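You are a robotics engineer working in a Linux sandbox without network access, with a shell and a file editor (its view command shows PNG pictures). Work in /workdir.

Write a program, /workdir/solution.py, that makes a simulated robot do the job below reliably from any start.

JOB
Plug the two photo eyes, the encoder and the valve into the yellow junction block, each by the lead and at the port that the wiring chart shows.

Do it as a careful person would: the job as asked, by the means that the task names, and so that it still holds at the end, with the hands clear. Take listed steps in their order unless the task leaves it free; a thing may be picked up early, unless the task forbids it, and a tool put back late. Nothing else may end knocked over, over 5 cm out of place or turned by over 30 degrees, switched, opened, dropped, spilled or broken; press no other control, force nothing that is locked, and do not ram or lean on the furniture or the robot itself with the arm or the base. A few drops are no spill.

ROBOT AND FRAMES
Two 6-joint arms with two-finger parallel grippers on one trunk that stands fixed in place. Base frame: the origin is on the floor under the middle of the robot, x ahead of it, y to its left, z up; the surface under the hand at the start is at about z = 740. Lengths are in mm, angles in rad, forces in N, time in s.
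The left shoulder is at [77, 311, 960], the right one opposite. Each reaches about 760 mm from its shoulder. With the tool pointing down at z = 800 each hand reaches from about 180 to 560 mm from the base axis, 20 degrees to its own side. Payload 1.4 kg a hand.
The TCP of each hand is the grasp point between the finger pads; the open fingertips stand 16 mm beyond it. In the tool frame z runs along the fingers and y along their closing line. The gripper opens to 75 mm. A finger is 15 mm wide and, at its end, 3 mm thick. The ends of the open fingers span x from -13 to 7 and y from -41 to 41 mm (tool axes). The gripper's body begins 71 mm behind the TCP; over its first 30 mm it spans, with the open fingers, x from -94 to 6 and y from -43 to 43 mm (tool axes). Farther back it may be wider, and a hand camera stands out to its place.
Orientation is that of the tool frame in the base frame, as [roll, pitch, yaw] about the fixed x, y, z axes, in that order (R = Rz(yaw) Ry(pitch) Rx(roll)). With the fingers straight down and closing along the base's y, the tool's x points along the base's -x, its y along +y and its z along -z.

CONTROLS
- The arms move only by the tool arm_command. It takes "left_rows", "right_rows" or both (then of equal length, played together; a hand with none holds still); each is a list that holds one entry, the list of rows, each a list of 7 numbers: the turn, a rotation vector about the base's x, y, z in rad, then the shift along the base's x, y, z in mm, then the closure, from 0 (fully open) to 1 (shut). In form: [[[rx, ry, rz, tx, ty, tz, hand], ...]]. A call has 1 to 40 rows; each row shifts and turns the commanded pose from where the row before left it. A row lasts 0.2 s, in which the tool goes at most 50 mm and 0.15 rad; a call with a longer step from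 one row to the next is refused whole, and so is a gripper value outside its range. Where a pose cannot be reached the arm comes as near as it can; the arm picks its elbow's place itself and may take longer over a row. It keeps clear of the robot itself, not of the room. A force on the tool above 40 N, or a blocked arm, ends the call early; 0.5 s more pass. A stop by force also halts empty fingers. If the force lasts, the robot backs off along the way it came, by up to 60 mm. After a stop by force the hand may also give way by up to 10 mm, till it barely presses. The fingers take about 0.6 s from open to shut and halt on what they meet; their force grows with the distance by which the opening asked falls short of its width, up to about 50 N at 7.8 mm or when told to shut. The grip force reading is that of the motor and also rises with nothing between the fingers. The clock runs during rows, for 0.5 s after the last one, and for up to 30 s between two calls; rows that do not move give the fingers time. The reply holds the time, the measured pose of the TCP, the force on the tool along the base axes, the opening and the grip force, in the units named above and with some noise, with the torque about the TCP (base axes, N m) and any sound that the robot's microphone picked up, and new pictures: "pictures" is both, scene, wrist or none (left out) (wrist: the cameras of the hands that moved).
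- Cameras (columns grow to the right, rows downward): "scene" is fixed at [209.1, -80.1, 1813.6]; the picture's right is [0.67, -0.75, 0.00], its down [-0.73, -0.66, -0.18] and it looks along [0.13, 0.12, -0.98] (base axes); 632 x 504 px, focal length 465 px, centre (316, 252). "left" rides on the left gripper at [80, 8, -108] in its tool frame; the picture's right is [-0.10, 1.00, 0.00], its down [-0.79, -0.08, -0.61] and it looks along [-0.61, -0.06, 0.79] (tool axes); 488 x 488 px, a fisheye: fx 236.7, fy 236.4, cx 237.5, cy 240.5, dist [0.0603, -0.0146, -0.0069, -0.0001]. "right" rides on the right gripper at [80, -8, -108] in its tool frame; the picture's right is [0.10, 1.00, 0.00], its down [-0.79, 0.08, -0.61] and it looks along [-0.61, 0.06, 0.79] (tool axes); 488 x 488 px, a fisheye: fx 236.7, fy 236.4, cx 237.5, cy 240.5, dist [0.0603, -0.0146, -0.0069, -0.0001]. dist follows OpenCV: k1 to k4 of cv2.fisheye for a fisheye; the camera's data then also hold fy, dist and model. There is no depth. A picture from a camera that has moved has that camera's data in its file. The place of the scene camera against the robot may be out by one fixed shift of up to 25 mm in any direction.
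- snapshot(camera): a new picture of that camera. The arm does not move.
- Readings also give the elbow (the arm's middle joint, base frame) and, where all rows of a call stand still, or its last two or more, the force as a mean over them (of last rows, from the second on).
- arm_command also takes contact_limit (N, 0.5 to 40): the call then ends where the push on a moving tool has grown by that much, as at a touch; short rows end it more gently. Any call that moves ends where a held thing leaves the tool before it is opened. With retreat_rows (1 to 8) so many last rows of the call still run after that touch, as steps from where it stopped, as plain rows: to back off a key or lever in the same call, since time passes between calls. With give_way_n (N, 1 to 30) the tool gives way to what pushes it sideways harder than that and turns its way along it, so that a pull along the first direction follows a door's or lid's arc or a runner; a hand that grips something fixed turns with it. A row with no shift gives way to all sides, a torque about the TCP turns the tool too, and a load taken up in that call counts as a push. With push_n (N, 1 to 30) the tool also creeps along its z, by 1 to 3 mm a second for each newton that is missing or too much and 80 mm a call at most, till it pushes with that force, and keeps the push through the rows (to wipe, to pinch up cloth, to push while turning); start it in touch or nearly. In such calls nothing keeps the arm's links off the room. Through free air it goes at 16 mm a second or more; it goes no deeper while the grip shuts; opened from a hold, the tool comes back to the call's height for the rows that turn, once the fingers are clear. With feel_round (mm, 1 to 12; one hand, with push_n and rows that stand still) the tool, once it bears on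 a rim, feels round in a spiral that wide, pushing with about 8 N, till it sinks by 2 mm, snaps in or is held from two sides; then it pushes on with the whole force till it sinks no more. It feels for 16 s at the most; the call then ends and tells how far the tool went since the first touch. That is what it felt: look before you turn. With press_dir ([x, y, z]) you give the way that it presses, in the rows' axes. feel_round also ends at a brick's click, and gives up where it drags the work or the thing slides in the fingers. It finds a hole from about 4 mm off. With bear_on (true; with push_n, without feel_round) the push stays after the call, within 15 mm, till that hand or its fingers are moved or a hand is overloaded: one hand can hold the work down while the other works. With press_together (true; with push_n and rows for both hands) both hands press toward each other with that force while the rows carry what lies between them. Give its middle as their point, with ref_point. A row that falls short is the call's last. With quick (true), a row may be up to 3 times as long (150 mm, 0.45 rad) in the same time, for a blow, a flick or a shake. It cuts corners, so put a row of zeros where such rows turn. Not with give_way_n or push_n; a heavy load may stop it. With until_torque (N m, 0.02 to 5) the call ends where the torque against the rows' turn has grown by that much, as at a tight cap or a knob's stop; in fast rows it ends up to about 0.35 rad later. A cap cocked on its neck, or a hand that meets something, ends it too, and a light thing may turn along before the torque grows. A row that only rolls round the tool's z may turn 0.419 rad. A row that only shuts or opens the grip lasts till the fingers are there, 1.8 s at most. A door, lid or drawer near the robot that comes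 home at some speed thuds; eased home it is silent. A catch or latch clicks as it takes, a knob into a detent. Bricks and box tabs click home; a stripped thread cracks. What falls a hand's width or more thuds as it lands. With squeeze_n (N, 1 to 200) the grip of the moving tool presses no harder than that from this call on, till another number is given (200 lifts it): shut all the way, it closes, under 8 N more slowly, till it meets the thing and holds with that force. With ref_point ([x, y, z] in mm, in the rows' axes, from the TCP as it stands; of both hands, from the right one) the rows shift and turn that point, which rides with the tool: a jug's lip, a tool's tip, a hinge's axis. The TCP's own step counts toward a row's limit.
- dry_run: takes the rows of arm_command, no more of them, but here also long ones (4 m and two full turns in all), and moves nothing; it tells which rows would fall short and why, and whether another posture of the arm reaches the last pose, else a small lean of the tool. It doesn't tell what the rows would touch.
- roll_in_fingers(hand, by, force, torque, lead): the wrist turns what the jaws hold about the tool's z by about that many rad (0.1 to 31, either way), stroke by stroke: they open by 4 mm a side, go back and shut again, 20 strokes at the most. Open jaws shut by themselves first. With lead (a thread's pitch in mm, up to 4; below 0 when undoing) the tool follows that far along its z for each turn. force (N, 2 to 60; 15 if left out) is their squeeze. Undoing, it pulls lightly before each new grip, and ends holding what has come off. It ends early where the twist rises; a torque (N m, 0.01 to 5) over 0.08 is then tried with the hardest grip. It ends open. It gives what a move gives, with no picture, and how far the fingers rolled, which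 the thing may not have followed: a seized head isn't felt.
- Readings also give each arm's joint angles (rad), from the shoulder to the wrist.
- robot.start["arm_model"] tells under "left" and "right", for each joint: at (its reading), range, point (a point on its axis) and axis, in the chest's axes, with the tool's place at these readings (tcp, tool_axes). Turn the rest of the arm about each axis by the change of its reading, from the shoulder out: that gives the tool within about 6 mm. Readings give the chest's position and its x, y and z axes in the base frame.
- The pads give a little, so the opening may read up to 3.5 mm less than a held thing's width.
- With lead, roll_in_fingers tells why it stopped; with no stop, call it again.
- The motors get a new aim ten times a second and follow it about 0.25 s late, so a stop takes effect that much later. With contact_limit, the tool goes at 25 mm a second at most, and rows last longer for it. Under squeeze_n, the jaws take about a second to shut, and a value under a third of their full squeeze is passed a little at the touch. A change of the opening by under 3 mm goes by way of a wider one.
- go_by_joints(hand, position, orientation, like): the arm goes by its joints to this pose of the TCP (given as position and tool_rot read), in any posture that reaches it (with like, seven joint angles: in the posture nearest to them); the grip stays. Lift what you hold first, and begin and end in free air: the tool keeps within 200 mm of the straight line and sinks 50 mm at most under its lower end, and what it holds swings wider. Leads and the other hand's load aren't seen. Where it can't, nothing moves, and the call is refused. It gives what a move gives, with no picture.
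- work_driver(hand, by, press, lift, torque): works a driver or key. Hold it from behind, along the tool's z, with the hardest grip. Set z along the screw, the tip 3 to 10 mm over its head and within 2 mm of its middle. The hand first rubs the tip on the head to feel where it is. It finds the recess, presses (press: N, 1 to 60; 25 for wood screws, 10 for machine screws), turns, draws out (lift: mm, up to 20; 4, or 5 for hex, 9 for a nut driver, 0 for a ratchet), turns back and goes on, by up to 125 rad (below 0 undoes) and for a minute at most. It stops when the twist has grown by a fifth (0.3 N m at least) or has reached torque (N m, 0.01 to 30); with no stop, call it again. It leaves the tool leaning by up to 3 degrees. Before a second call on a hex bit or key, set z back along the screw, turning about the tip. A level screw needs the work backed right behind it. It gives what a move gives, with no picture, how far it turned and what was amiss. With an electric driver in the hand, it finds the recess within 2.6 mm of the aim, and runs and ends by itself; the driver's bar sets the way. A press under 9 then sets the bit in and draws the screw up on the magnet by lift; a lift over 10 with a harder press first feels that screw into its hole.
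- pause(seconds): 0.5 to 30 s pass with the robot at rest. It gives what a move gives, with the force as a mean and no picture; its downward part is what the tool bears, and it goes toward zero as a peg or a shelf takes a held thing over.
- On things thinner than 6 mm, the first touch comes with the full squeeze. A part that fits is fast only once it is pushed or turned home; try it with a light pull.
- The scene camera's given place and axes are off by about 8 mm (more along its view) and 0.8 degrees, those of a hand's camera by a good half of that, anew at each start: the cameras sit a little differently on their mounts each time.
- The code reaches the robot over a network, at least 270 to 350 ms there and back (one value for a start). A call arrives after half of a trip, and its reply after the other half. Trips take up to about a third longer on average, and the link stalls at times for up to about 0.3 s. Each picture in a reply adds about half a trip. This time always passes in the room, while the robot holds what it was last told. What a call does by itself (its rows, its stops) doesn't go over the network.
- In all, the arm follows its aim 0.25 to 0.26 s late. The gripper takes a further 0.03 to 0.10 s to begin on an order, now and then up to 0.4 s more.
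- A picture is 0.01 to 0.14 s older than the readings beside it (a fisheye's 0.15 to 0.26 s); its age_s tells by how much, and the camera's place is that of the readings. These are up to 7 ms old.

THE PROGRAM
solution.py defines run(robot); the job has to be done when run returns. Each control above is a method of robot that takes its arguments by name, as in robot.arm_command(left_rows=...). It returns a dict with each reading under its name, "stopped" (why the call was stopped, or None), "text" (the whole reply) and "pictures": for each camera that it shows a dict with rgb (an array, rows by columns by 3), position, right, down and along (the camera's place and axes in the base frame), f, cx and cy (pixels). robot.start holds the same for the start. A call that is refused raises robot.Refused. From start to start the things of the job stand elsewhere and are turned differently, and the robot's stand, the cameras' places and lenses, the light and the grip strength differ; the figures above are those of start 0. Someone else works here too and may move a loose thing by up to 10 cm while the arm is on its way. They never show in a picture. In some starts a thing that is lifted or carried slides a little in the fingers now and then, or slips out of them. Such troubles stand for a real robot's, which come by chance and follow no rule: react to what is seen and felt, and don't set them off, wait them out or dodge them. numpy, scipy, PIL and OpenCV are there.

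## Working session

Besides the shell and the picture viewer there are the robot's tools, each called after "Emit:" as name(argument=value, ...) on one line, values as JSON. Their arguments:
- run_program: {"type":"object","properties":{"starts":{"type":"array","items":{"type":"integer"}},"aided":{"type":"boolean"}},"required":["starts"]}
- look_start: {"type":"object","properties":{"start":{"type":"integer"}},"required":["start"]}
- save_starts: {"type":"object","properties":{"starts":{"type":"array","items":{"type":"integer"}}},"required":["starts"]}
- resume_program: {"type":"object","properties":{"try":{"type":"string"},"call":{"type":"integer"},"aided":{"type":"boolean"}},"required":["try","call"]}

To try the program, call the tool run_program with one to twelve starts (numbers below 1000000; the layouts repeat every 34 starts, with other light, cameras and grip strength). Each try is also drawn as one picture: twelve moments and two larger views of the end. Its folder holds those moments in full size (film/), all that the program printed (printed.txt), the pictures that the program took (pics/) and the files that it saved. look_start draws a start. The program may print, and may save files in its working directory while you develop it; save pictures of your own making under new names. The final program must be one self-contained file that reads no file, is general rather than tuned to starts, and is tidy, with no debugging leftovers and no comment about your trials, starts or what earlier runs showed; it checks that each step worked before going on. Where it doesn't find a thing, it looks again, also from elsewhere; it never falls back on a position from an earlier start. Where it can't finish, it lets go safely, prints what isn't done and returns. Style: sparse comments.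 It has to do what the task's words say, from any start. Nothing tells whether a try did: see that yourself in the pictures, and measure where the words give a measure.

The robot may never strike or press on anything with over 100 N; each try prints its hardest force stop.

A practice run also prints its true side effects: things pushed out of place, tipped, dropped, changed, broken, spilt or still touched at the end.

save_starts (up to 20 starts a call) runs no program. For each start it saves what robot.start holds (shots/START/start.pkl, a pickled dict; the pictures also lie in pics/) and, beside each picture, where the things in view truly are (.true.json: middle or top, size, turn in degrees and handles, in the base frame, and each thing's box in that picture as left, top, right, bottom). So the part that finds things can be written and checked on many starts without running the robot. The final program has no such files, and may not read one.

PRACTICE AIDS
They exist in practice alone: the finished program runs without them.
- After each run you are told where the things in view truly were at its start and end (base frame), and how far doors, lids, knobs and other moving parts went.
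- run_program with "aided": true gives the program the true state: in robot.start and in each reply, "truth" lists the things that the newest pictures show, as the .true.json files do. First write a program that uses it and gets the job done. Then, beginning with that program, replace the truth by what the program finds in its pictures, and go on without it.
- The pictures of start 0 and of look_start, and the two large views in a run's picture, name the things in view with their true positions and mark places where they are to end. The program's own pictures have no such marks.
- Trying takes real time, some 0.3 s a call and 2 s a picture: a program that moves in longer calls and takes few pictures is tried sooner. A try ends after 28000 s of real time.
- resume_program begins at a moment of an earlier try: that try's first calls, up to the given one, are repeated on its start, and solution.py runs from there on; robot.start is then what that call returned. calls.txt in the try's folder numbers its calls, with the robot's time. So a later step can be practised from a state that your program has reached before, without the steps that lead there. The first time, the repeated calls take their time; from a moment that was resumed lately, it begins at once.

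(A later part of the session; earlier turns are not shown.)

```bash
cd /workdir; ls; wc -l src/*; cat src/a_head.py src/b_cam.py src/c_model.py
```

```text
dev
pics
runs
shots
solution.py
src
start0
view
   44 src/a_head.py
   61 src/b_cam.py
  223 src/c_model.py
   30 src/d_plate.py
   69 src/e_see.py
   99 src/e_spot.py
   55 src/f_kin.py
  581 total
"""Wires two photo eyes, an encoder and a valve to the junction block."""
import copy
from collections import namedtuple

import cv2
import numpy as np
from scipy.spatial.transform import Rotation

X, Y, Z = np.eye(3)
BENCH_Z = 740
Plug = namedtuple('Plug', 'centre tip score')


class Trouble(Exception):
    """A step did not work out."""


def turn(v):
    return Rotation.from_rotvec(np.asarray(v, float)).as_matrix()


def rotvec(R):
    return Rotation.from_matrix(R).as_rotvec()


def norm(v):
    return np.linalg.norm(v, axis=-1)


def unit(v):
    v = np.asarray(v, float)
    return v / (norm(v)[..., None] + 1e-12)


def heading(degrees):
    a = np.radians(degrees)
    return np.stack([np.cos(a), np.sin(a), np.zeros_like(a)], -1)


def pitched(azimuth, pitch):
    """Tool axes for fingers raised from straight down by pitch, toward azimuth (degrees)."""
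    return turn(Z * np.radians(azimuth)) @ turn(-Y * np.radians(pitch)) @ np.diag([-1., 1, -1])


class Camera:
    def __init__(self, picture):
        self.rgb = picture['rgb']
        self.image = self.rgb.astype(np.float32)
        self.t = np.array(picture['position'], float)
        self.R = Rotation.from_matrix(np.c_[picture['right'], picture['down'], picture['along']]).as_matrix()
        self.f = np.array([picture['f'], picture.get('fy', picture['f'])])
        self.c = np.array([picture['cx'], picture['cy']], float)
        self.k = np.array(picture['dist'], float)
        self.hidden, self.tones = np.zeros(self.rgb.shape[:2], np.uint8), {}

    def at(self, R, t):
        cam = copy.copy(self)
        cam.R, cam.t = R, np.array(t, float)
        return cam

    def within(self, R, t):
        """This camera in the frame that has axes R and origin t."""
        return self.at(R.T @ self.R, (self.t - t) @ R)

    def moved(self, x, pivot):
        """This camera after the world has shifted by x[:3] and turned by x[3:] about pivot."""
        Q = turn(x[3:])
        return self.within(Q, pivot + x[:3] - Q @ pivot)

    def without(self, shapes):
        """This camera with the convex shapes (lists of corners) hidden too."""
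        cam = copy.copy(self)
        cam.hidden, cam.tones = self.hidden.copy(), {}
        for corners in shapes:
            if ((corners - self.t) @ self.R[:, 2] > 0).all():
                cv2.fillConvexPoly(cam.hidden, cv2.convexHull(self.project(corners).round().astype(np.int32)), 1)
        return cam

    def stretch(self, angle):
        a, k = angle * angle, self.k
        return 1 + a * (k[0] + a * (k[1] + a * (k[2] + a * k[3])))

    def project(self, P):
        v = (np.asarray(P, float) - self.t) @ self.R
        r = np.hypot(v[..., 0], v[..., 1]) + 1e-12
        angle = np.minimum(np.arctan2(r, v[..., 2]), 1.5)
        return v[..., :2] * (angle * self.stretch(angle) / r)[..., None] * self.f + self.c

    def shows(self, uv, margin=5):
        inside = (uv > margin).all(-1) & (uv < np.array(self.rgb.shape[1::-1]) - margin).all(-1)
        return inside & (norm(uv - self.c) < 265 - margin)

    def ray(self, uv):
        m = (np.asarray(uv, float) - self.c) / self.f
        r = norm(m) + 1e-12
        angle = r
        for _ in range(6):
            angle = r / self.stretch(angle)
        return np.concatenate([m * (np.sin(angle) / r)[..., None], np.cos(angle)[..., None]], -1) @ self.R.T

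    def at_height(self, uv, z):
        v = self.ray(uv)
        return self.t + v * ((z - self.t[2]) / v[..., 2])[..., None]


# colour of each material: log brightness, log blue/red, log green/magenta
LOOKS = dict(unknown=(0, 0, 0), table=(-.1, .42, .03), steel=(0, .03, 0), yellow=(0, -1.3, .5), navy=(-.95, .4, 0),
             black=(-1.1, 0, 0), red=(-.5, -1, -.55), blue=(-.2, 1.1, -.1), label=(.25, 0, 0), brass=(-.2, -.7, .15),
             hole=(-.8, 0, 0), green=(-.3, .35, .6), orange=(-.05, -1.2, -.1), purple=(-.5, .5, -.6))
MATS = list(LOOKS)
LOOK = np.array([LOOKS[m] for m in MATS], float)
SPREAD = np.array([.35, .12, .08])


def features(rgb):
    l = np.log(rgb.astype(np.float32) + 15)
    r, g, b = l[..., 0], l[..., 1], l[..., 2]
    return np.stack([np.log(rgb.astype(np.float32).mean(-1) + 15), b - r, g - (r + b) / 2], -1)


def sample(img, uv):
    shape = uv.shape[:-1]
    uv = uv.reshape(-1, 2).astype(np.float32)
    n = len(uv)
    uv = np.concatenate([uv, np.zeros((512 - n % 512, 2), np.float32)]).reshape(-1, 512, 2)
    out = cv2.remap(img, uv[..., 0], uv[..., 1], cv2.INTER_LINEAR, borderMode=cv2.BORDER_REPLICATE)
    return out.reshape(-1, *img.shape[2:])[:n].reshape(*shape, *img.shape[2:])


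class Box:
    def __init__(self, mat, x, y, z):
        self.mat, self.lo, self.hi = MATS.index(mat), np.array([x[0], y[0], z[0]], float), np.array([x[1], y[1], z[1]], float)

    def hit(self, o, d):
        a, b = (self.lo - o) / d, (self.hi - o) / d
        near = np.minimum(a, b)
        t = near.max(1)
        return np.where((t < np.maximum(a, b).min(1)) & (t > 0), t, np.inf), near.argmax(1)

    def edges(self, eye, counts):
        P, T = [], []
        for k in range(3):
            n = counts[k]
            i, j = (k + 1) % 3, (k + 2) % 3
            for a in (self.lo, self.hi) if n else ():
                for b in (self.lo, self.hi):
                    p = np.empty((n, 3))
                    p[:, k] = np.linspace(self.lo[k] + 1.5, self.hi[k] - 1.5, n + 2)[1:-1]
                    p[:, i], p[:, j] = a[i], b[j]
                    P.append(p)
                    T.append(np.tile(np.eye(3)[k], (n, 1)))
        return np.vstack(P), np.vstack(T)

    def counts(self):
        return [0 if s < 5 else int(min(s / 2.5, 14 + s / 6)) for s in self.hi - self.lo]


class Cyl:
    def __init__(self, mat, axis, centre, r, span, r_end=None):
        self.mat, self.k, self.r, self.span = MATS.index(mat), axis, r, span
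        self.ij = [i for i in range(3) if i != axis]
        self.c = np.array(centre, float)
        self.taper = 0 if r_end is None else (r_end - r) / (span[1] - span[0])
        self.lo, self.hi = np.insert(self.c - r, axis, span[0]), np.insert(self.c + r, axis, span[1])

    def radius(self, along):
        return self.r + self.taper * (along - self.span[0])

    def hit(self, o, d):
        q, e, r, s = o[self.ij] - self.c, d[:, self.ij], self.radius(o[self.k]), self.taper * d[:, self.k]
        a, b = (e * e).sum(1) - s * s, e @ q - s * r
        disc = b * b - a * (q @ q - r * r)
        root = np.sqrt(np.maximum(disc, 0))
        ends = (np.array(self.span)[:, None] - o[self.k]) / d[:, self.k]
        side, cap = (-b - root) / a, ends.min(0)
        t = np.maximum(side, cap)
        ok = (disc > 0) & (t < np.minimum((root - b) / a, ends.max(0))) & (t > 0)
        return np.where(ok, t, np.inf), (cap > side).astype(int)

    def edges(self, eye, counts):
        n, m = counts
        q = eye[self.ij] - self.c
        graze = np.arctan2(q[1], q[0]) + np.array([-1, 1]) * np.arccos(np.clip(self.radius(eye[self.k]) / (np.hypot(*q) + 1e-9), -1, 1))
        ring = (np.arange(n) + .5) * 2 * np.pi / n + graze[0]
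        ang = np.r_[ring, ring, np.repeat(graze, m)]
        out = np.c_[np.cos(ang), np.sin(ang)]
        P, T = np.zeros((2, len(ang), 3))
        P[:, self.k] = np.r_[np.repeat(self.span, n), np.tile(np.linspace(*self.span, m + 2)[1:-1], 2)]
        P[:, self.ij] = self.c + self.radius(P[:, self.k, None]) * out
        T[:2 * n, self.ij] = out[:2 * n, ::-1] * [-1, 1]
        T[2 * n:, self.ij] = self.taper * out[2 * n:]
        T[2 * n:, self.k] = 1
        return P, T

    def counts(self):
        h = self.span[1] - self.span[0]
        return int(self.density * (6 + 2 * self.r)), 0 if h < 3 else int(self.density * h / 1.5)

    density = 1


def corners(lo, hi):
    return np.stack(np.meshgrid(*np.c_[lo, hi]), -1).reshape(-1, 3)


def cast(solids, o, d):
    d = np.where(np.abs(d) < 1e-9, 1e-9, d)
    t, mat, face = np.full(len(d), np.inf), np.zeros(len(d), int), np.full(len(d), -1)
    for i, s in enumerate(solids):
        ts, f = s.hit(o, d)
        m = ts < t
        t[m], mat[m], face[m] = ts[m], s.mat, 3 * i + f[m]
    return t, mat, face


class Outline:
    """The edges of a model that a camera sees, with the change of colour across each."""

    def __init__(self, cam, solids, plain=(), hidden=None, counts=None):
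        counts = counts or [s.counts() for s in solids]
        P, T = map(np.vstack, zip(*[s.edges(cam.t, c) for s, c in zip(solids, counts)]))
        uv = cam.project(P)
        tang = cam.project(P + .5 * T) - uv
        size = norm(tang)
        n = np.c_[tang[:, 1], -tang[:, 0]] / (size[:, None] + 1e-9)
        idx = np.flatnonzero(cam.shows(uv) & (size > .08))
        if hidden is not None:
            idx = idx[sample(hidden, uv[idx]) == 0]
        P, uv, n, size = P[idx], uv[idx], n[idx], size[idx]
        everything = list(solids) + list(plain)
        dist = norm(P - cam.t)
        seen = cast(everything, cam.t, (P - cam.t) / dist[:, None])[0] > dist - .3
        (_, m0, f0), (_, m1, f1), (_, m2, f2), (_, m3, f3) = (cast(everything, cam.t, cam.ray(uv + k * n)) for k in (-1.6, -.15, .15, 1.6))
        diff = (LOOK[m3] - LOOK[m0]) / SPREAD
        strength = norm(diff)
        signed = strength > np.where((m0 > 0) & (m3 > 0), 1, 2.5)
        ok = seen & (f1 != f2) & (f0 != f3) & (m0 == m1) & (m2 == m3)
        self.weight = (np.where(signed, np.minimum(strength / 3, 1), np.where(m0 == m3, .2, .5)) * np.minimum(size * 3, 1))[ok]
        self.axis = (diff / (strength[:, None] + 1e-9) / SPREAD * signed[:, None])[ok]
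        self.expect = np.where(signed, np.clip(strength, 1.5, 5), 1.5)[ok]
        self.idx, self.P, self.n, self.signed = idx[ok], P[ok], n[ok], signed[ok]

    def response(self, step):
        """How well colour steps (points, ..., 3) match the expected ones, from 0 to 1."""
        shape = (-1,) + (1,) * (step.ndim - 2)
        along = np.maximum((step * self.axis.reshape(*shape, 3)).sum(-1), 0)
        s = np.where(self.signed.reshape(shape), along, norm(step / SPREAD))
        return np.tanh(s / (.6 * self.expect.reshape(shape)))

    def match(self, cam, reach):
        """Pixel positions of the picture's edges next to the model's, and how sure each is."""
        uv = cam.project(self.P)
        s = np.arange(-reach - 2.5, reach + 2.51, .5)
        at = uv[:, None] + s[:, None] * self.n[:, None]
        side = self.n[:, None, ::-1] * [.7, -.7]
        rgb = sum(sample(cam.image, at + k * side) for k in (-1, 0, 1)) / 3
        f = features(rgb)
        rows = np.arange(len(uv))
        grad = norm(rgb[:, 6:-4] - rgb[:, 4:-6])
        resp = self.response(f[:, 8:-2] - f[:, 2:-8])
        s = s[5:-5]
        peak = np.zeros(grad.shape, bool)
        peak[:, 1:-1] = (grad[:, 1:-1] >= grad[:, :-2]) & (grad[:, 1:-1] > grad[:, 2:])
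        score = peak * resp * np.exp(-.5 * (s / reach) ** 2) * (grad / (grad.max(1, keepdims=True) + 1e-6)) ** .3
        k = np.clip(score.argmax(1), 1, len(s) - 2)
        a, b, c = grad[rows, k - 1], grad[rows, k], grad[rows, k + 1]
        shift = s[k] + .25 * np.clip((a - c) / np.minimum(a - 2 * b + c, -1e-6), -1, 1)
        return uv + shift[:, None] * self.n, resp[rows, k] * peak[rows, k]


def jacobian(cam, P, pivot):
    uv = cam.project(P)
    moves = [np.broadcast_to(e, P.shape) for e in np.eye(3)] + [np.cross(e, P - pivot) for e in np.eye(3)]
    return uv, np.stack([(cam.project(P + m * h) - uv) / h for m, h in zip(moves, [.1] * 3 + [1e-3] * 3)], -1)


def climb(score, spread, tries):
    """The values within the spread that score best, by cross-entropy search."""
    rng = np.random.default_rng(0)
    mean, cov = np.zeros(len(spread)), np.diag(spread ** 2)
    for _ in range(7):
        guesses = mean + rng.standard_normal((tries, len(spread))) @ np.linalg.cholesky(cov).T
        best = guesses[np.argsort(-score(guesses, cov))[:tries // 40]]
        mean, cov = best.mean(0), np.cov(best.T) * 1.3 + np.diag(spread ** 2) * 1e-4
    return mean


def search(cam, outline, pivot, spread):
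    """The camera that lays the outline best on the picture, within the given spread."""
    pick = np.random.default_rng(0).choice(len(outline.P), min(350, len(outline.P)), False, outline.weight / outline.weight.sum())
    part = copy.copy(outline)
    for name in ('P', 'n', 'axis', 'expect', 'signed', 'weight'):
        setattr(part, name, getattr(outline, name)[pick])
    uv, J = jacobian(cam, part.P, pivot)
    f = features(cam.rgb)

    def score(x, cov):
        blur = float(np.clip(np.median(np.sqrt(np.einsum('nik,kl,nil->n', J, cov, J))) / 4, 1, 5))
        smooth = cv2.GaussianBlur(f, (0, 0), blur)
        at, off = uv[:, None] + (J @ x.T).transpose(0, 2, 1), part.n[:, None] * blur
        step = sample(smooth, at + off) - sample(smooth, at - off)
        return part.weight @ part.response(step * .8) / part.weight.sum() - .003 * ((x / spread) ** 2).sum(1)

    return cam.moved(climb(score, spread, 1500), pivot)


def refine(cam, make_outline, pivot, spread, reaches=(5, 3, 2, 1.5)):
    """Fits the camera to the picture's edges. Returns it, the share of edges found and its covariance."""
    total = np.zeros(6)
    for reach in reaches:
        outline = make_outline(cam)
        if len(outline.P) < 30:
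            return cam, 0., np.diag(spread ** 2)
        found, sure = outline.match(cam, reach)
        uv, J = jacobian(cam, outline.P, pivot)
        A, b = np.einsum('ni,nik->nk', outline.n, J), ((found - uv) * outline.n).sum(1)
        x = np.zeros(6)
        for scale in np.geomspace(reach * .6, max(.45, reach * .15), 6):
            r = b - A @ x
            w = outline.weight * sure / (1 + (r / scale) ** 2) ** 2
            H = (A.T * w) @ A + np.diag(1 / spread ** 2)
            x = np.linalg.solve(H, (A.T * w) @ b - total / spread ** 2)
        total += x
        cam = cam.moved(x, pivot)
    share = outline.weight @ (sure * (np.abs(b - A @ x) < .9)) / outline.weight.sum()
    return cam, share, np.linalg.inv(H)
```

```bash
cd /workdir; cat src/d_plate.py src/e_see.py src/e_spot.py src/f_kin.py
```

```text
# Plate frame: x across the plate (away from the robot), y along it, z up from the bench; mm.
SOCKETS = {name: np.array(p) for name, p in {
    **{port: (10.6, 95 - 38 * k, 41.2) for k, port in enumerate('ABCDEF')},
    'near eye': (10.5, 295, 53.6), 'far eye': (10.5, 200, 53.6),
    'encoder': (20.6, -200, 71.5), 'valve': (26.4, -295, 53.6)}.items()}


def plate_model():
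    parts = [Box('steel', (-64.1, 64.1), (-358.9, 358.9), (9.9, 10)), Box('yellow', (-27, 27.5), (-124.2, 124.2), (10, 33.2))]
    for x, y, z in SOCKETS.values():
        parts += [Cyl('steel', 2, (x, y), 9.3, (z - 8.5, z - 6)), Cyl('steel', 2, (x, y), 7.7, (z - 6, z)),
                  Cyl('hole', 2, (x, y), 2.9, (z - .1, z + .05))]
    for y in (295, 200, -200, -295):
        parts.append(Box('label', (-59.6, -41.6), (y - 37, y + 37), (10, 10.1)))
    for y in (295, 200):
        parts += [Box('navy', (-24, 24.8), (y - 11.5, y + 11.5), (10.4, 45)), Cyl('green', 2, (-15.6, y), 1.8, (45, 45.5))]
        parts += [Cyl('red', 0, (y, z), 4.8, (-24.8, -24)) for z in (19.4, 33.5)]
    parts += [Box('steel', (-1.4, 4.4), (-225.7, -174.3), (10, 61.3)), Box('steel', (-27.5, -1.4), (-225.7, -174.3), (10, 11.9)),
              Cyl('black', 0, (-200, 34.5), 24.6, (4.4, 33.8)), Box('black', (4.4, 32.1), (-210.4, -189.6), (34.5, 63.1)),
              Box('steel', (-33.6, 10.8), (-306.8, -283.2), (12, 37.7)), Box('black', (10.8, 40.7), (-307.5, -282.5), (11, 45))]
    for x in (-23.4, -5.4):
        parts += [Cyl('brass', 2, (x, -295), 5.5, (37.7, 44.8)), Cyl('blue', 2, (x, -295), 4.7, (44.8, 47.8))]
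    return parts


PLATE = plate_model()
BENCH = [Box('table', (-100, 300), (-480, 480), (-20, 0))]
FITTINGS = [corners(part.lo - 1, part.hi + 1) for part in PLATE[1:]]


# Outline of a finger as its camera sees it; tool axes, y counted outward from the inner face.
FINGER = np.array([(6, 6.9, -6), (6, 3.1, 15.5), (6, 2.5, 16.2), (6, .9, 16.2), (5, .3, 16.2), (-5.8, .1, 14.1), (-24.7, .7, -6)])


def finger_outline(width):
    points = np.vstack([np.linspace(a, b, 3 + int(norm(b - a) / 2)) for a, b in zip(FINGER, FINGER[1:])]) + Y * width / 2
    along = np.repeat(np.diff(FINGER, axis=0), 3 + (norm(np.diff(FINGER, axis=0)) / 2).astype(int), axis=0)
    return np.vstack([points, points * [1, -1, 1]]), unit(np.vstack([along, along * [-1, 1, -1]]))


def locate_camera(cam, pictures, width):
    """Where the camera sits in the tool frame, from the dark fingers in pictures with different backgrounds."""
    bright = np.max([features(rgb)[..., 0] for rgb in pictures], 0)
    points, along = finger_outline(width)
    tangent = unit(cam.project(points + .1 * along) - cam.project(points))
    outward = tangent[:, ::-1] * [-1, 1]
    grid = np.stack(np.meshgrid(*[np.arange(-9, 10)] * 3), -1).reshape(-1, 3)
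    shift = np.zeros(3)
    for step, reach in ((1.8, 2), (.3, 1), (.1, 1)):
        uv = cam.project(points - (shift + step * grid)[:, None])
        contrast = np.tanh((sample(bright, uv + reach * outward) - sample(bright, uv - reach * outward)) / .5).mean(1)
        shift = shift + step * grid[contrast.argmax()]
    return cam.t + shift, contrast.max()


def hand_mask(cam, width):
    """The pixels that the hand hides from its camera, which is given in the tool frame."""
    finger = np.vstack([FINGER, [(6, 0, -62), (6, 24, -62), (-30, 24, -62), (-60, 0, -62)]]) + Y * width / 2
    body = [(x, y * max(50, width / 2 + 26), z) for x in (-40, 8) for y in (-1, 1) for z in (-60, -100, -190)]
    mask = np.zeros(cam.rgb.shape[:2], np.uint8)
    for part in (finger, finger * [1, -1, 1], body):
        cv2.fillConvexPoly(mask, cv2.convexHull(cam.project(part).round().astype(np.int32)), 1)
    return cv2.dilate(mask, np.ones((3, 3), np.uint8))


def spot_block(cam):
    """Rough axes and origin of the plate, from the nearest yellow patch of the block's size."""
    f = cv2.GaussianBlur(features(cam.rgb), (0, 0), 1)
    count, labels = cv2.connectedComponents(((f[..., 1] < -.55) & (f[..., 2] > .2)).astype(np.uint8))
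    found = []
    for k in range(1, count):
        uv = np.argwhere(labels == k)[:, ::-1]
        if len(uv) < 300 or (cam.ray(uv)[:, 2] > -.2).any():
            continue
        P = cam.at_height(uv, BENCH_Z + 30)[:, :2]
        along = np.linalg.eigh(np.cov(P.T))[1][:, 1]
        along = np.r_[along * np.sign(along[1]), 0]
        R = np.c_[np.cross(along, Z), along, Z]
        low, high = np.percentile(P @ R[:2], (1, 99), axis=0)
        if 190 < (high - low)[1] < 330 and 35 < (high - low)[0] < 110:
            found.append((R, R @ (low + high) / 2 + Z * BENCH_Z))
    return min(found, key=lambda place: place[1][0], default=None)


def register(cam, doubt=1.):
    """Corrects a camera that is given in the plate's frame, and tells what share of the plate's edges fit."""
    def outline(c):
        return Outline(c, PLATE, BENCH, c.hidden)

    first = outline(cam)
    if len(first.P) < 150:
        return cam, 0.
    pivot = np.median(first.P, 0)
    spread = doubt * np.array([10, 10, 8, .04, .04, .04])
    if doubt > .3:
        cam = search(cam, first, pivot, spread)
    return refine(cam, outline, pivot, spread)[:2]


def tone(cam, colour):
    """How much each pixel looks like the given lead, from 0 to 1; NaN where it is hidden."""
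    if colour not in cam.tones:
        light, blue, green = np.moveaxis(features(cv2.GaussianBlur(cam.image, (0, 0), .6)), -1, 0)
        warm = np.clip(-blue / .4 - .5, 0, 1)
        if colour == 'black':
            around = cv2.blur(cv2.morphologyEx(cv2.medianBlur(light, 5), cv2.MORPH_CLOSE, np.ones((33, 33))), (21, 21))
            dark = np.minimum(around, np.median(light[cam.hidden == 0]) + .25) - light
            value = np.clip(dark / .8, 0, 1) * np.clip(2 - np.abs(green) / .1, 0, 1) * np.clip(2.5 - np.abs(blue - .1) / .15, 0, 1)
        else:
            value = {'green': np.clip(green / .45, 0, 1) * (1 - warm),
                     'purple': np.clip(-green / .42, 0, 1) * (1 - warm),
                     'orange': np.clip((.2 - blue) / 1.2, 0, 1) * np.clip(1.5 - np.abs(green + .1) / .2, 0, 1)}[colour]
        pixels = np.stack(np.meshgrid(*map(np.arange, light.shape[::-1])), -1)
        cam.tones[colour] = np.where(cam.shows(pixels) & (cam.hidden == 0), value, np.nan).astype(np.float32)
    return cam.tones[colour]


def patch(along, across):
    return [(s, t) for s in along for t in across]


# Patches of a plug seen from the side (mm along and across it), and which must show more of its colour than which.
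PATCHES = [patch((-11, -6, -1, 5.5), (-4.8, -2)), patch((-11, -6, -1, 5.5), (4.8, 2)),
           patch((-11, -5, 1, 6), (-8.3,)), patch((-11, -5, 1, 6), (8.3,)),
           patch((2, 5.5), (-3.5, 0, 3.5)), patch((8.7, 12), (-3.5, 0, 3.5)), patch((18, 23, 29), (0,)),
           patch((-15, -20, -25), (0,)), patch((-16, -21), (-6.5, 6.5))]
CONTRASTS = np.array([(0, 2), (1, 3), (4, 5), (4, 6), (7, 8)])
SPOTS = np.vstack(PATCHES)
MEMBERS = np.repeat(np.eye(len(PATCHES), dtype=np.float32), [len(p) for p in PATCHES], axis=0)


def likeness(cams, colour, centres, tips):
    """How well plugs at these centres with these tip directions fit the pictures, up to about 1."""
    total, weights = 0, 0
    for cam in cams:
        across = unit(np.cross(tips, centres - cam.t))
        uv = cam.project(centres)
        along, across = ((cam.project(centres + 10 * v) - cam.project(centres - 10 * v)) / 20 for v in (tips, across))
        values = sample(tone(cam, colour), uv[:, None] + SPOTS[:, :1] * along[:, None] + SPOTS[:, 1:] * across[:, None])
        seen = np.isfinite(values) @ MEMBERS
        means = np.nan_to_num(values) @ MEMBERS / (seen + 1e-6)
        known = (seen[:, CONTRASTS] > 0).all(-1)
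        contrast = np.where(known, means[:, CONTRASTS[:, 0]] - means[:, CONTRASTS[:, 1]], .3)
        weight = known[:, 2] * known.mean(1) * np.minimum(norm(along), 1.5)
        total, weights = total + weight * (contrast.mean(1) + contrast.min(1)) / 2, weights + weight
    return total / np.maximum(weights, .3)


def fit_plug(cams, colour, centre, tip, spread, axes=np.eye(3)):
    """The best fitting plug near a guess. The spread holds three shifts and three turns in the given axes."""
    spread = np.array(spread, float) + 1e-6

    def plugs(x):
        return centre + x[:, :3] @ axes.T, unit(tip + np.cross(x[:, 3:] @ axes.T, tip))

    def score(x, _):
        return likeness(cams, colour, *plugs(x)) - .004 * ((x / spread) ** 2).sum(1)

    centres, tips = plugs(climb(score, spread, 700)[None])
    return Plug(centres[0], tips[0], likeness(cams, colour, centres, tips)[0])


def scan(cam, colour, places):
    """The plugs that one picture shows lying at any of these places, best first."""
    value = tone(cam, colour)
    known = np.isfinite(value).astype(np.float32)
    size = 237 / np.median(norm(places - cam.t))
    near, wide = (cv2.GaussianBlur(np.nan_to_num(value), (0, 0), s * size) / (cv2.GaussianBlur(known, (0, 0), s * size) + 1e-3) for s in (3, 10))
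    bulge = sample((near - wide) * known, cam.project(places))
    places = places[np.argsort(-bulge)[:min(900, (bulge > .12).sum())]]
    tips = heading(np.arange(0, 360, 15.))
    centres, tips = (places[:, None] + 3 * tips).reshape(-1, 3), np.tile(tips, (len(places), 1))
    scores = likeness([cam], colour, centres, tips)
    found = []
    while len(found) < 4 and scores.max(initial=0) > .27:
        k = scores.argmax()
        found.append(Plug(centres[k], tips[k], scores[k]))
        scores[norm(centres - centres[k]) < 30] = 0
    return found


def find_plugs(cams, colour, places):
    """The plugs of a lead that the pictures agree on, best first; they may lie higher than the places."""
    found = []
    for cam, guess in sorted(((cam, g) for cam in cams for g in scan(cam, colour, places)), key=lambda g: -g[1].score):
        if any(plug.score > .4 and norm(cam.project(plug.centre) - cam.project(guess.centre)) < 8 for plug in found):
            continue
        plug = fit_plug(cams, colour, guess.centre, guess.tip, (3, 3, 1, 0, 0, .15))
        if plug.score < .45 and len(cams) > 1:
            sight = unit(cam.t - guess.centre)
            side = unit(np.cross(sight, Y + .1 * Z))
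            raised = fit_plug(cams, colour, guess.centre + 15 * sight, guess.tip, (2, 2, 30, .3, .3, .1), np.c_[side, np.cross(sight, side), sight])
            plug = raised if raised.score > plug.score + .1 else plug
        found.append(plug)
    found.sort(key=lambda plug: -plug.score)
    return [plug for k, plug in enumerate(found) if plug.score > .36 and all(norm(plug.centre - o.centre) > 30 for o in found[:k])]


class Chain:
    """Kinematics of one arm."""

    def __init__(self, start, side):
        model = start['arm_model'][side]
        axes, origin = np.array(start['chest axes'], float), np.array(start['chest position'], float)
        self.real = np.flatnonzero(norm(np.array(model['axis'], float)) > .5)
        self.home = np.array(model['at'])[self.real]
        self.low, self.high = np.array(model['range'])[self.real].T + [[.1], [-.1]]
        self.low[2], self.high[3] = max(self.low[2], .5), min(self.high[3], 1.38)
        self.points = np.array(model['point'])[self.real] @ axes + origin
        self.axes = unit(np.array(model['axis'])[self.real] @ axes)
        self.tcp = np.array(model['tcp']) @ axes + origin
        self.tool = Rotation.from_matrix((np.array(model['tool_axes']) @ axes).T).as_matrix()

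    def corrected(self, offsets, R, origin):
        """This chain with offsets added to its joint readings, in the frame that has axes R and this origin."""
        chain = copy.copy(self)
        chain.home, chain.axes, chain.tool = self.home - offsets, self.axes @ R, R.T @ self.tool
        chain.points, chain.tcp = (self.points - origin) @ R, (self.tcp - origin) @ R
        return chain

    def forward(self, q):
        """TCP, tool axes, Jacobian and joint places, for any number of postures."""
        q = np.asarray(q, float)
        angle = (q - self.home)[..., None, None]
        cross = np.cross(np.eye(3), self.axes[:, None])
        turns = np.eye(3) + np.sin(angle) * cross + (1 - np.cos(angle)) * (cross @ cross)
        R, t = np.broadcast_to(np.eye(3), q.shape[:-1] + (3, 3)), 0
        axes, joints = [], []
        for k, point in enumerate(self.points):
            axes.append(R @ self.axes[k])
            joints.append(R @ point + t)
            R = R @ turns[..., k, :, :]
            t = joints[-1] - R @ point
        p, axes, joints = R @ self.tcp + t, np.stack(axes, -2), np.stack(joints, -2)
        J = np.concatenate([np.cross(axes, p[..., None, :] - joints), axes], -1).swapaxes(-1, -2)
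        return p, R @ self.tool, J, joints

    def solve(self, p, R, seed=None, rounds=40):
        """Postures for any number of poses, and whether each is within easy reach."""
        q = np.broadcast_to(self.home if seed is None else seed, np.shape(p)[:-1] + (6,))
        weight = np.array([1, 1, 1, 200, 200, 200.])
        for _ in range(rounds):
            at, axes, J, _ = self.forward(q)
            off = rotvec((R @ axes.swapaxes(-1, -2)).reshape(-1, 3, 3)).reshape(at.shape)
            error = np.concatenate([p - at, off], -1) * weight
            if norm(error).max(initial=0) < .02:
                break
            Jt = J.swapaxes(-1, -2) * weight
            step = np.linalg.solve(Jt @ Jt.swapaxes(-1, -2) + 100 * np.eye(6), Jt @ error[..., None])[..., 0]
            q = np.clip(q + step * np.minimum(1, .4 / (np.abs(step).max(-1, keepdims=True) + 1e-9)), self.low, self.high)
        return q, norm(error) < 1
```

```bash
cd /workdir; cat dev/d1.py; cat dev/lib2.py; ls dev runs | head -150
```

```text
import pickle
class Arm:
    def __init__(self, job, side):
        self.job, self.side = job, side
        self.sign = 1 if side == 'left' else -1
        self.chain = Chain(job.robot.start, side)
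        self.width = 75.
    def read(self, name):
        return self.job.last[f'{self.side}_{name}']
    @property
    def p(self): return np.array(self.read('position'))
    @property
    def R(self): return Rotation.from_euler('xyz', self.read('tool_rot')).as_matrix()
    @property
    def q(self): return np.array(self.read('joint angles'))[self.chain.real]
    def send(self, steps, rest=0, **options):
        rows = [[float(v) for v in (*s, 1 - self.width / 75)] for s in list(steps) + [np.zeros(6)] * rest]
        for k in range(0, len(rows), 40):
            self.job.last = reply = self.job.robot.arm_command(**{self.side + '_rows': [rows[k:k + 40]]}, **options)
            if reply['stopped'] or 'out of reach' in reply['text']:
                print('STOP',reply['text'].split('\n')[0][:200],reply['stopped'])
                return False
        return True
    def play(self, path, speed=45, **options):
        path = np.vstack([self.q, *path])
        fine = np.vstack([np.linspace(a, b, 20, endpoint=False) for a, b in zip(path, path[1:])] + [path[-1]])
        p, R = self.chain.forward(fine)[:2]
        cost = np.max([norm(np.diff(p, axis=0)) / speed, norm(rotvec(R[1:] @ R[:-1].swapaxes(1, 2))) / .135,
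                       np.abs(np.diff(fine, axis=0)).max(1) / .13], 0)
        total = np.r_[0, np.cumsum(cost + 1e-9)]
        at = np.linspace(0, total[-1], int(total[-1]) + 2)
        p, R = self.chain.forward(np.stack([np.interp(at, total, joint) for joint in fine.T], -1))[:2]
        return self.send(np.c_[rotvec(R[1:] @ R[:-1].swapaxes(1, 2)), np.diff(p, axis=0)], **options)
def graspR(d,alpha,beta,flip=1):
    side=unit(np.cross(Z,d)); n=-Z*np.cos(np.radians(beta))+side*np.sin(np.radians(beta)); a=np.radians(alpha); d=d*flip
    z=np.cos(a)*d+np.sin(a)*n; x=np.sin(a)*d-np.cos(a)*n
    return np.c_[x,np.cross(z,x),z]
class Job: pass
def run(robot):
    job=Job(); job.robot=robot; job.last=robot.start
    pickle.dump(robot.start,open('start.pkl','wb'))
    arms=[Arm(job,'left'),Arm(job,'right')]
    T={}
    def note(r):
        for t in r.get('truth',[]): T[(t['name'],tuple(t['centre']))]=t
    note(robot.start)
    def shot(A,name):
        r=robot.snapshot(camera=A.side); note(r); r['last']={k:v for k,v in job.last.items() if k!='pictures'}
        pickle.dump(r,open(f'{A.side[0]}_{name}.pkl','wb')); return r
    def view(A,eye,pitch,name):
        for more in range(0,40,5):
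            R=pitched(0,pitch+more); q,ok=A.chain.solve(np.array(eye)-R@[80,8*A.sign,-108],R)
            if ok: break
        print(name,more,q.round(2))
        A.play([q],rest=2); return shot(A,name)
    for A in arms:
        view(A,[330,200*A.sign,1080],10,'first')
        for w in (26,0):
            A.width=w; A.send([],rest=4); shot(A,'w%d'%w)
        view(A,[420,100*A.sign,1050],17,'in')
        view(A,[420,330*A.sign,1050],17,'out')
        A.width=26
        rng=np.random.default_rng(int(abs(sum(robot.start['left_force']))*1000))
        for col in rng.permutation(['green','black','orange','purple']):
            P=sorted([t for k,t in T.items() if k[0]==col+' plug'],key=lambda t:-A.sign*t['centre'][1])[0]
            E=np.array([t for k,t in T.items() if k[0]==col+' lead'][0]['corners']); c=np.array(P['centre']); d=unit((c-E[norm(E-c).argmin()])*[1,1,0])
            G=[(a,b,f) for f in (1,-1) for a in (57,70,85,100,115) for b in range(-55,56,5)]
            R=np.array([graspR(d,*g) for g in G]); p=c-[0,0,6]-R@[-6,0,16.]; back=R@unit([86,0,-124.])
            h=rng.choice([50,100])
            q,ok=A.chain.solve(p+h*back,R); ok&=A.chain.solve(p,R)[1]
            cost=np.array([abs(b)+(a>57)*15+(f<0)*5+abs(a-80)*.1 for a,b,f in G])+1000*~ok; k=cost.argmin()
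            print(col,c,G[k],ok[k],h)
            if not ok[k]: continue
            up,o=A.chain.solve(p[k]+h*back[k]+[-30,0,60],R[k],q[k])
            A.play([up,q[k]],rest=2); shot(A,col); A.play([up])
        R=pitched(0,0); A.play([A.chain.solve(np.array([260,462.*A.sign,975]),R)[0]])
    pickle.dump(list(T.values()),open('truth.pkl','wb'))
import pickle,glob,time,sys,os,json
for f in sorted(glob.glob('/workdir/src/[a-f]_*.py')): exec(compile(open(f).read(),f,'exec'))
np.set_printoptions(precision=2,suppress=True,linewidth=200)
def rd(f): return pickle.load(open(f,'rb'))
def ld(f): return Camera(list(rd(f)['pictures'].values())[0])
def wr(n,im): cv2.imwrite('/workdir/view/'+n+'.png',np.ascontiguousarray(im[:,:,::-1]))
def gam(im,g=.7): return (255*(np.clip(im,0,255)/255.)**g).astype(np.uint8)
def tile(ims,cols):
    ims=list(ims)
    while len(ims)%cols: ims.append(ims[0]*0)
    return np.vstack([np.hstack(ims[k:k+cols]) for k in range(0,len(ims),cols)])
def toolof(r,side):
    l=r.get('last',r); return Rotation.from_euler('xyz',l[side+'_tool_rot']).as_matrix(),np.array(l[side+'_position'])
def incam(f):
    r=rd(f); side=list(r['pictures'])[0]; return Camera(r['pictures'][side]).within(*toolof(r,side)),r['last'][side+'_grip_width']
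RUNS=sorted(glob.glob('/workdir/runs/013_start*'))
def zoom(im,x0,y0,x1,y1,s): return cv2.resize(im[y0:y1,x0:x1],None,fx=s,fy=s,interpolation=cv2.INTER_CUBIC)
def worldcams(r,names=('first','in','out','green','orange','purple','black')):
    """cams in base frame (registered where possible), plugs truth"""
    reg={**rd('/workdir/dev/reg0.pkl'),**rd('/workdir/dev/reg1.pkl')}; x=rd('/workdir/dev/sol.pkl')[r]; st=rd(r+'/start.pkl')
    Rp=turn(Z*x[2]); o=np.array([x[0],x[1],740.]); out={}
    for k,(s,side) in enumerate((('l','left'),('r','right'))):
        K=Chain(st,side)
        for n in names:
            d=reg[r,s,n]; cam=ld(f'{r}/{s}_{n}.pkl'); cam.hidden=hand_mask(cam.at(d['mR'],d['mt']),d['last'][side+'_grip_width'])
            if d['share']>.45: cam=cam.at(Rp@d['R'],o+Rp@d['t'])
            else:
                p,R=K.forward(np.array(d['last'][side+'_joint angles'])[K.real]+x[3+6*k:9+6*k])[:2]; cam=cam.at(R@d['mR'],p+R@d['mt']-Z*x[15])
            out[s,n]=cam
    T=rd(r+'/truth.pkl'); P=[]
    for col in ('green','orange','purple','black'):
        E=np.array([t for t in T if t['name']==col+' lead'][0]['corners']); seen=[]
        for t in T:
            c=np.array(t['centre'])
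            if t['name']==col+' plug' and all(norm(c-u)>20 for u in seen): seen.append(c); P.append((col,c,unit((c-E[norm(E-c).argmin()])*[1,1,0])))
    return out,P,(Rp,o)
dev:
arm.py
ba.pkl
ba.py
base.py
cam.py
d1.py
e1.py
e2.py
e3.py
e4.py
e5.py
e6.py
kin.py
lib.py
lib2.py
model.py
mont.py
plate.py
plate0.py
reg0.pkl
reg1.pkl
show.py
sol.pkl
stats.py
t1.py
t10.py
t11.py
t12.py
t13.py
t14.py
t2.py
t3.py
t4.py
t5.py
t6.py
t7.py
t8.py
t9.py

runs:
002_start1
004_start0
005_start0
006_start0
007_start0
007_start1
007_start8
008_start0
008_start8
009_start0
010_start0
011_start0
012_start0
013_start38
013_start39
013_start40
013_start46
013_start48
013_start50
013_start56
013_start57
013_start62
013_start63
013_start65
013_start67
```

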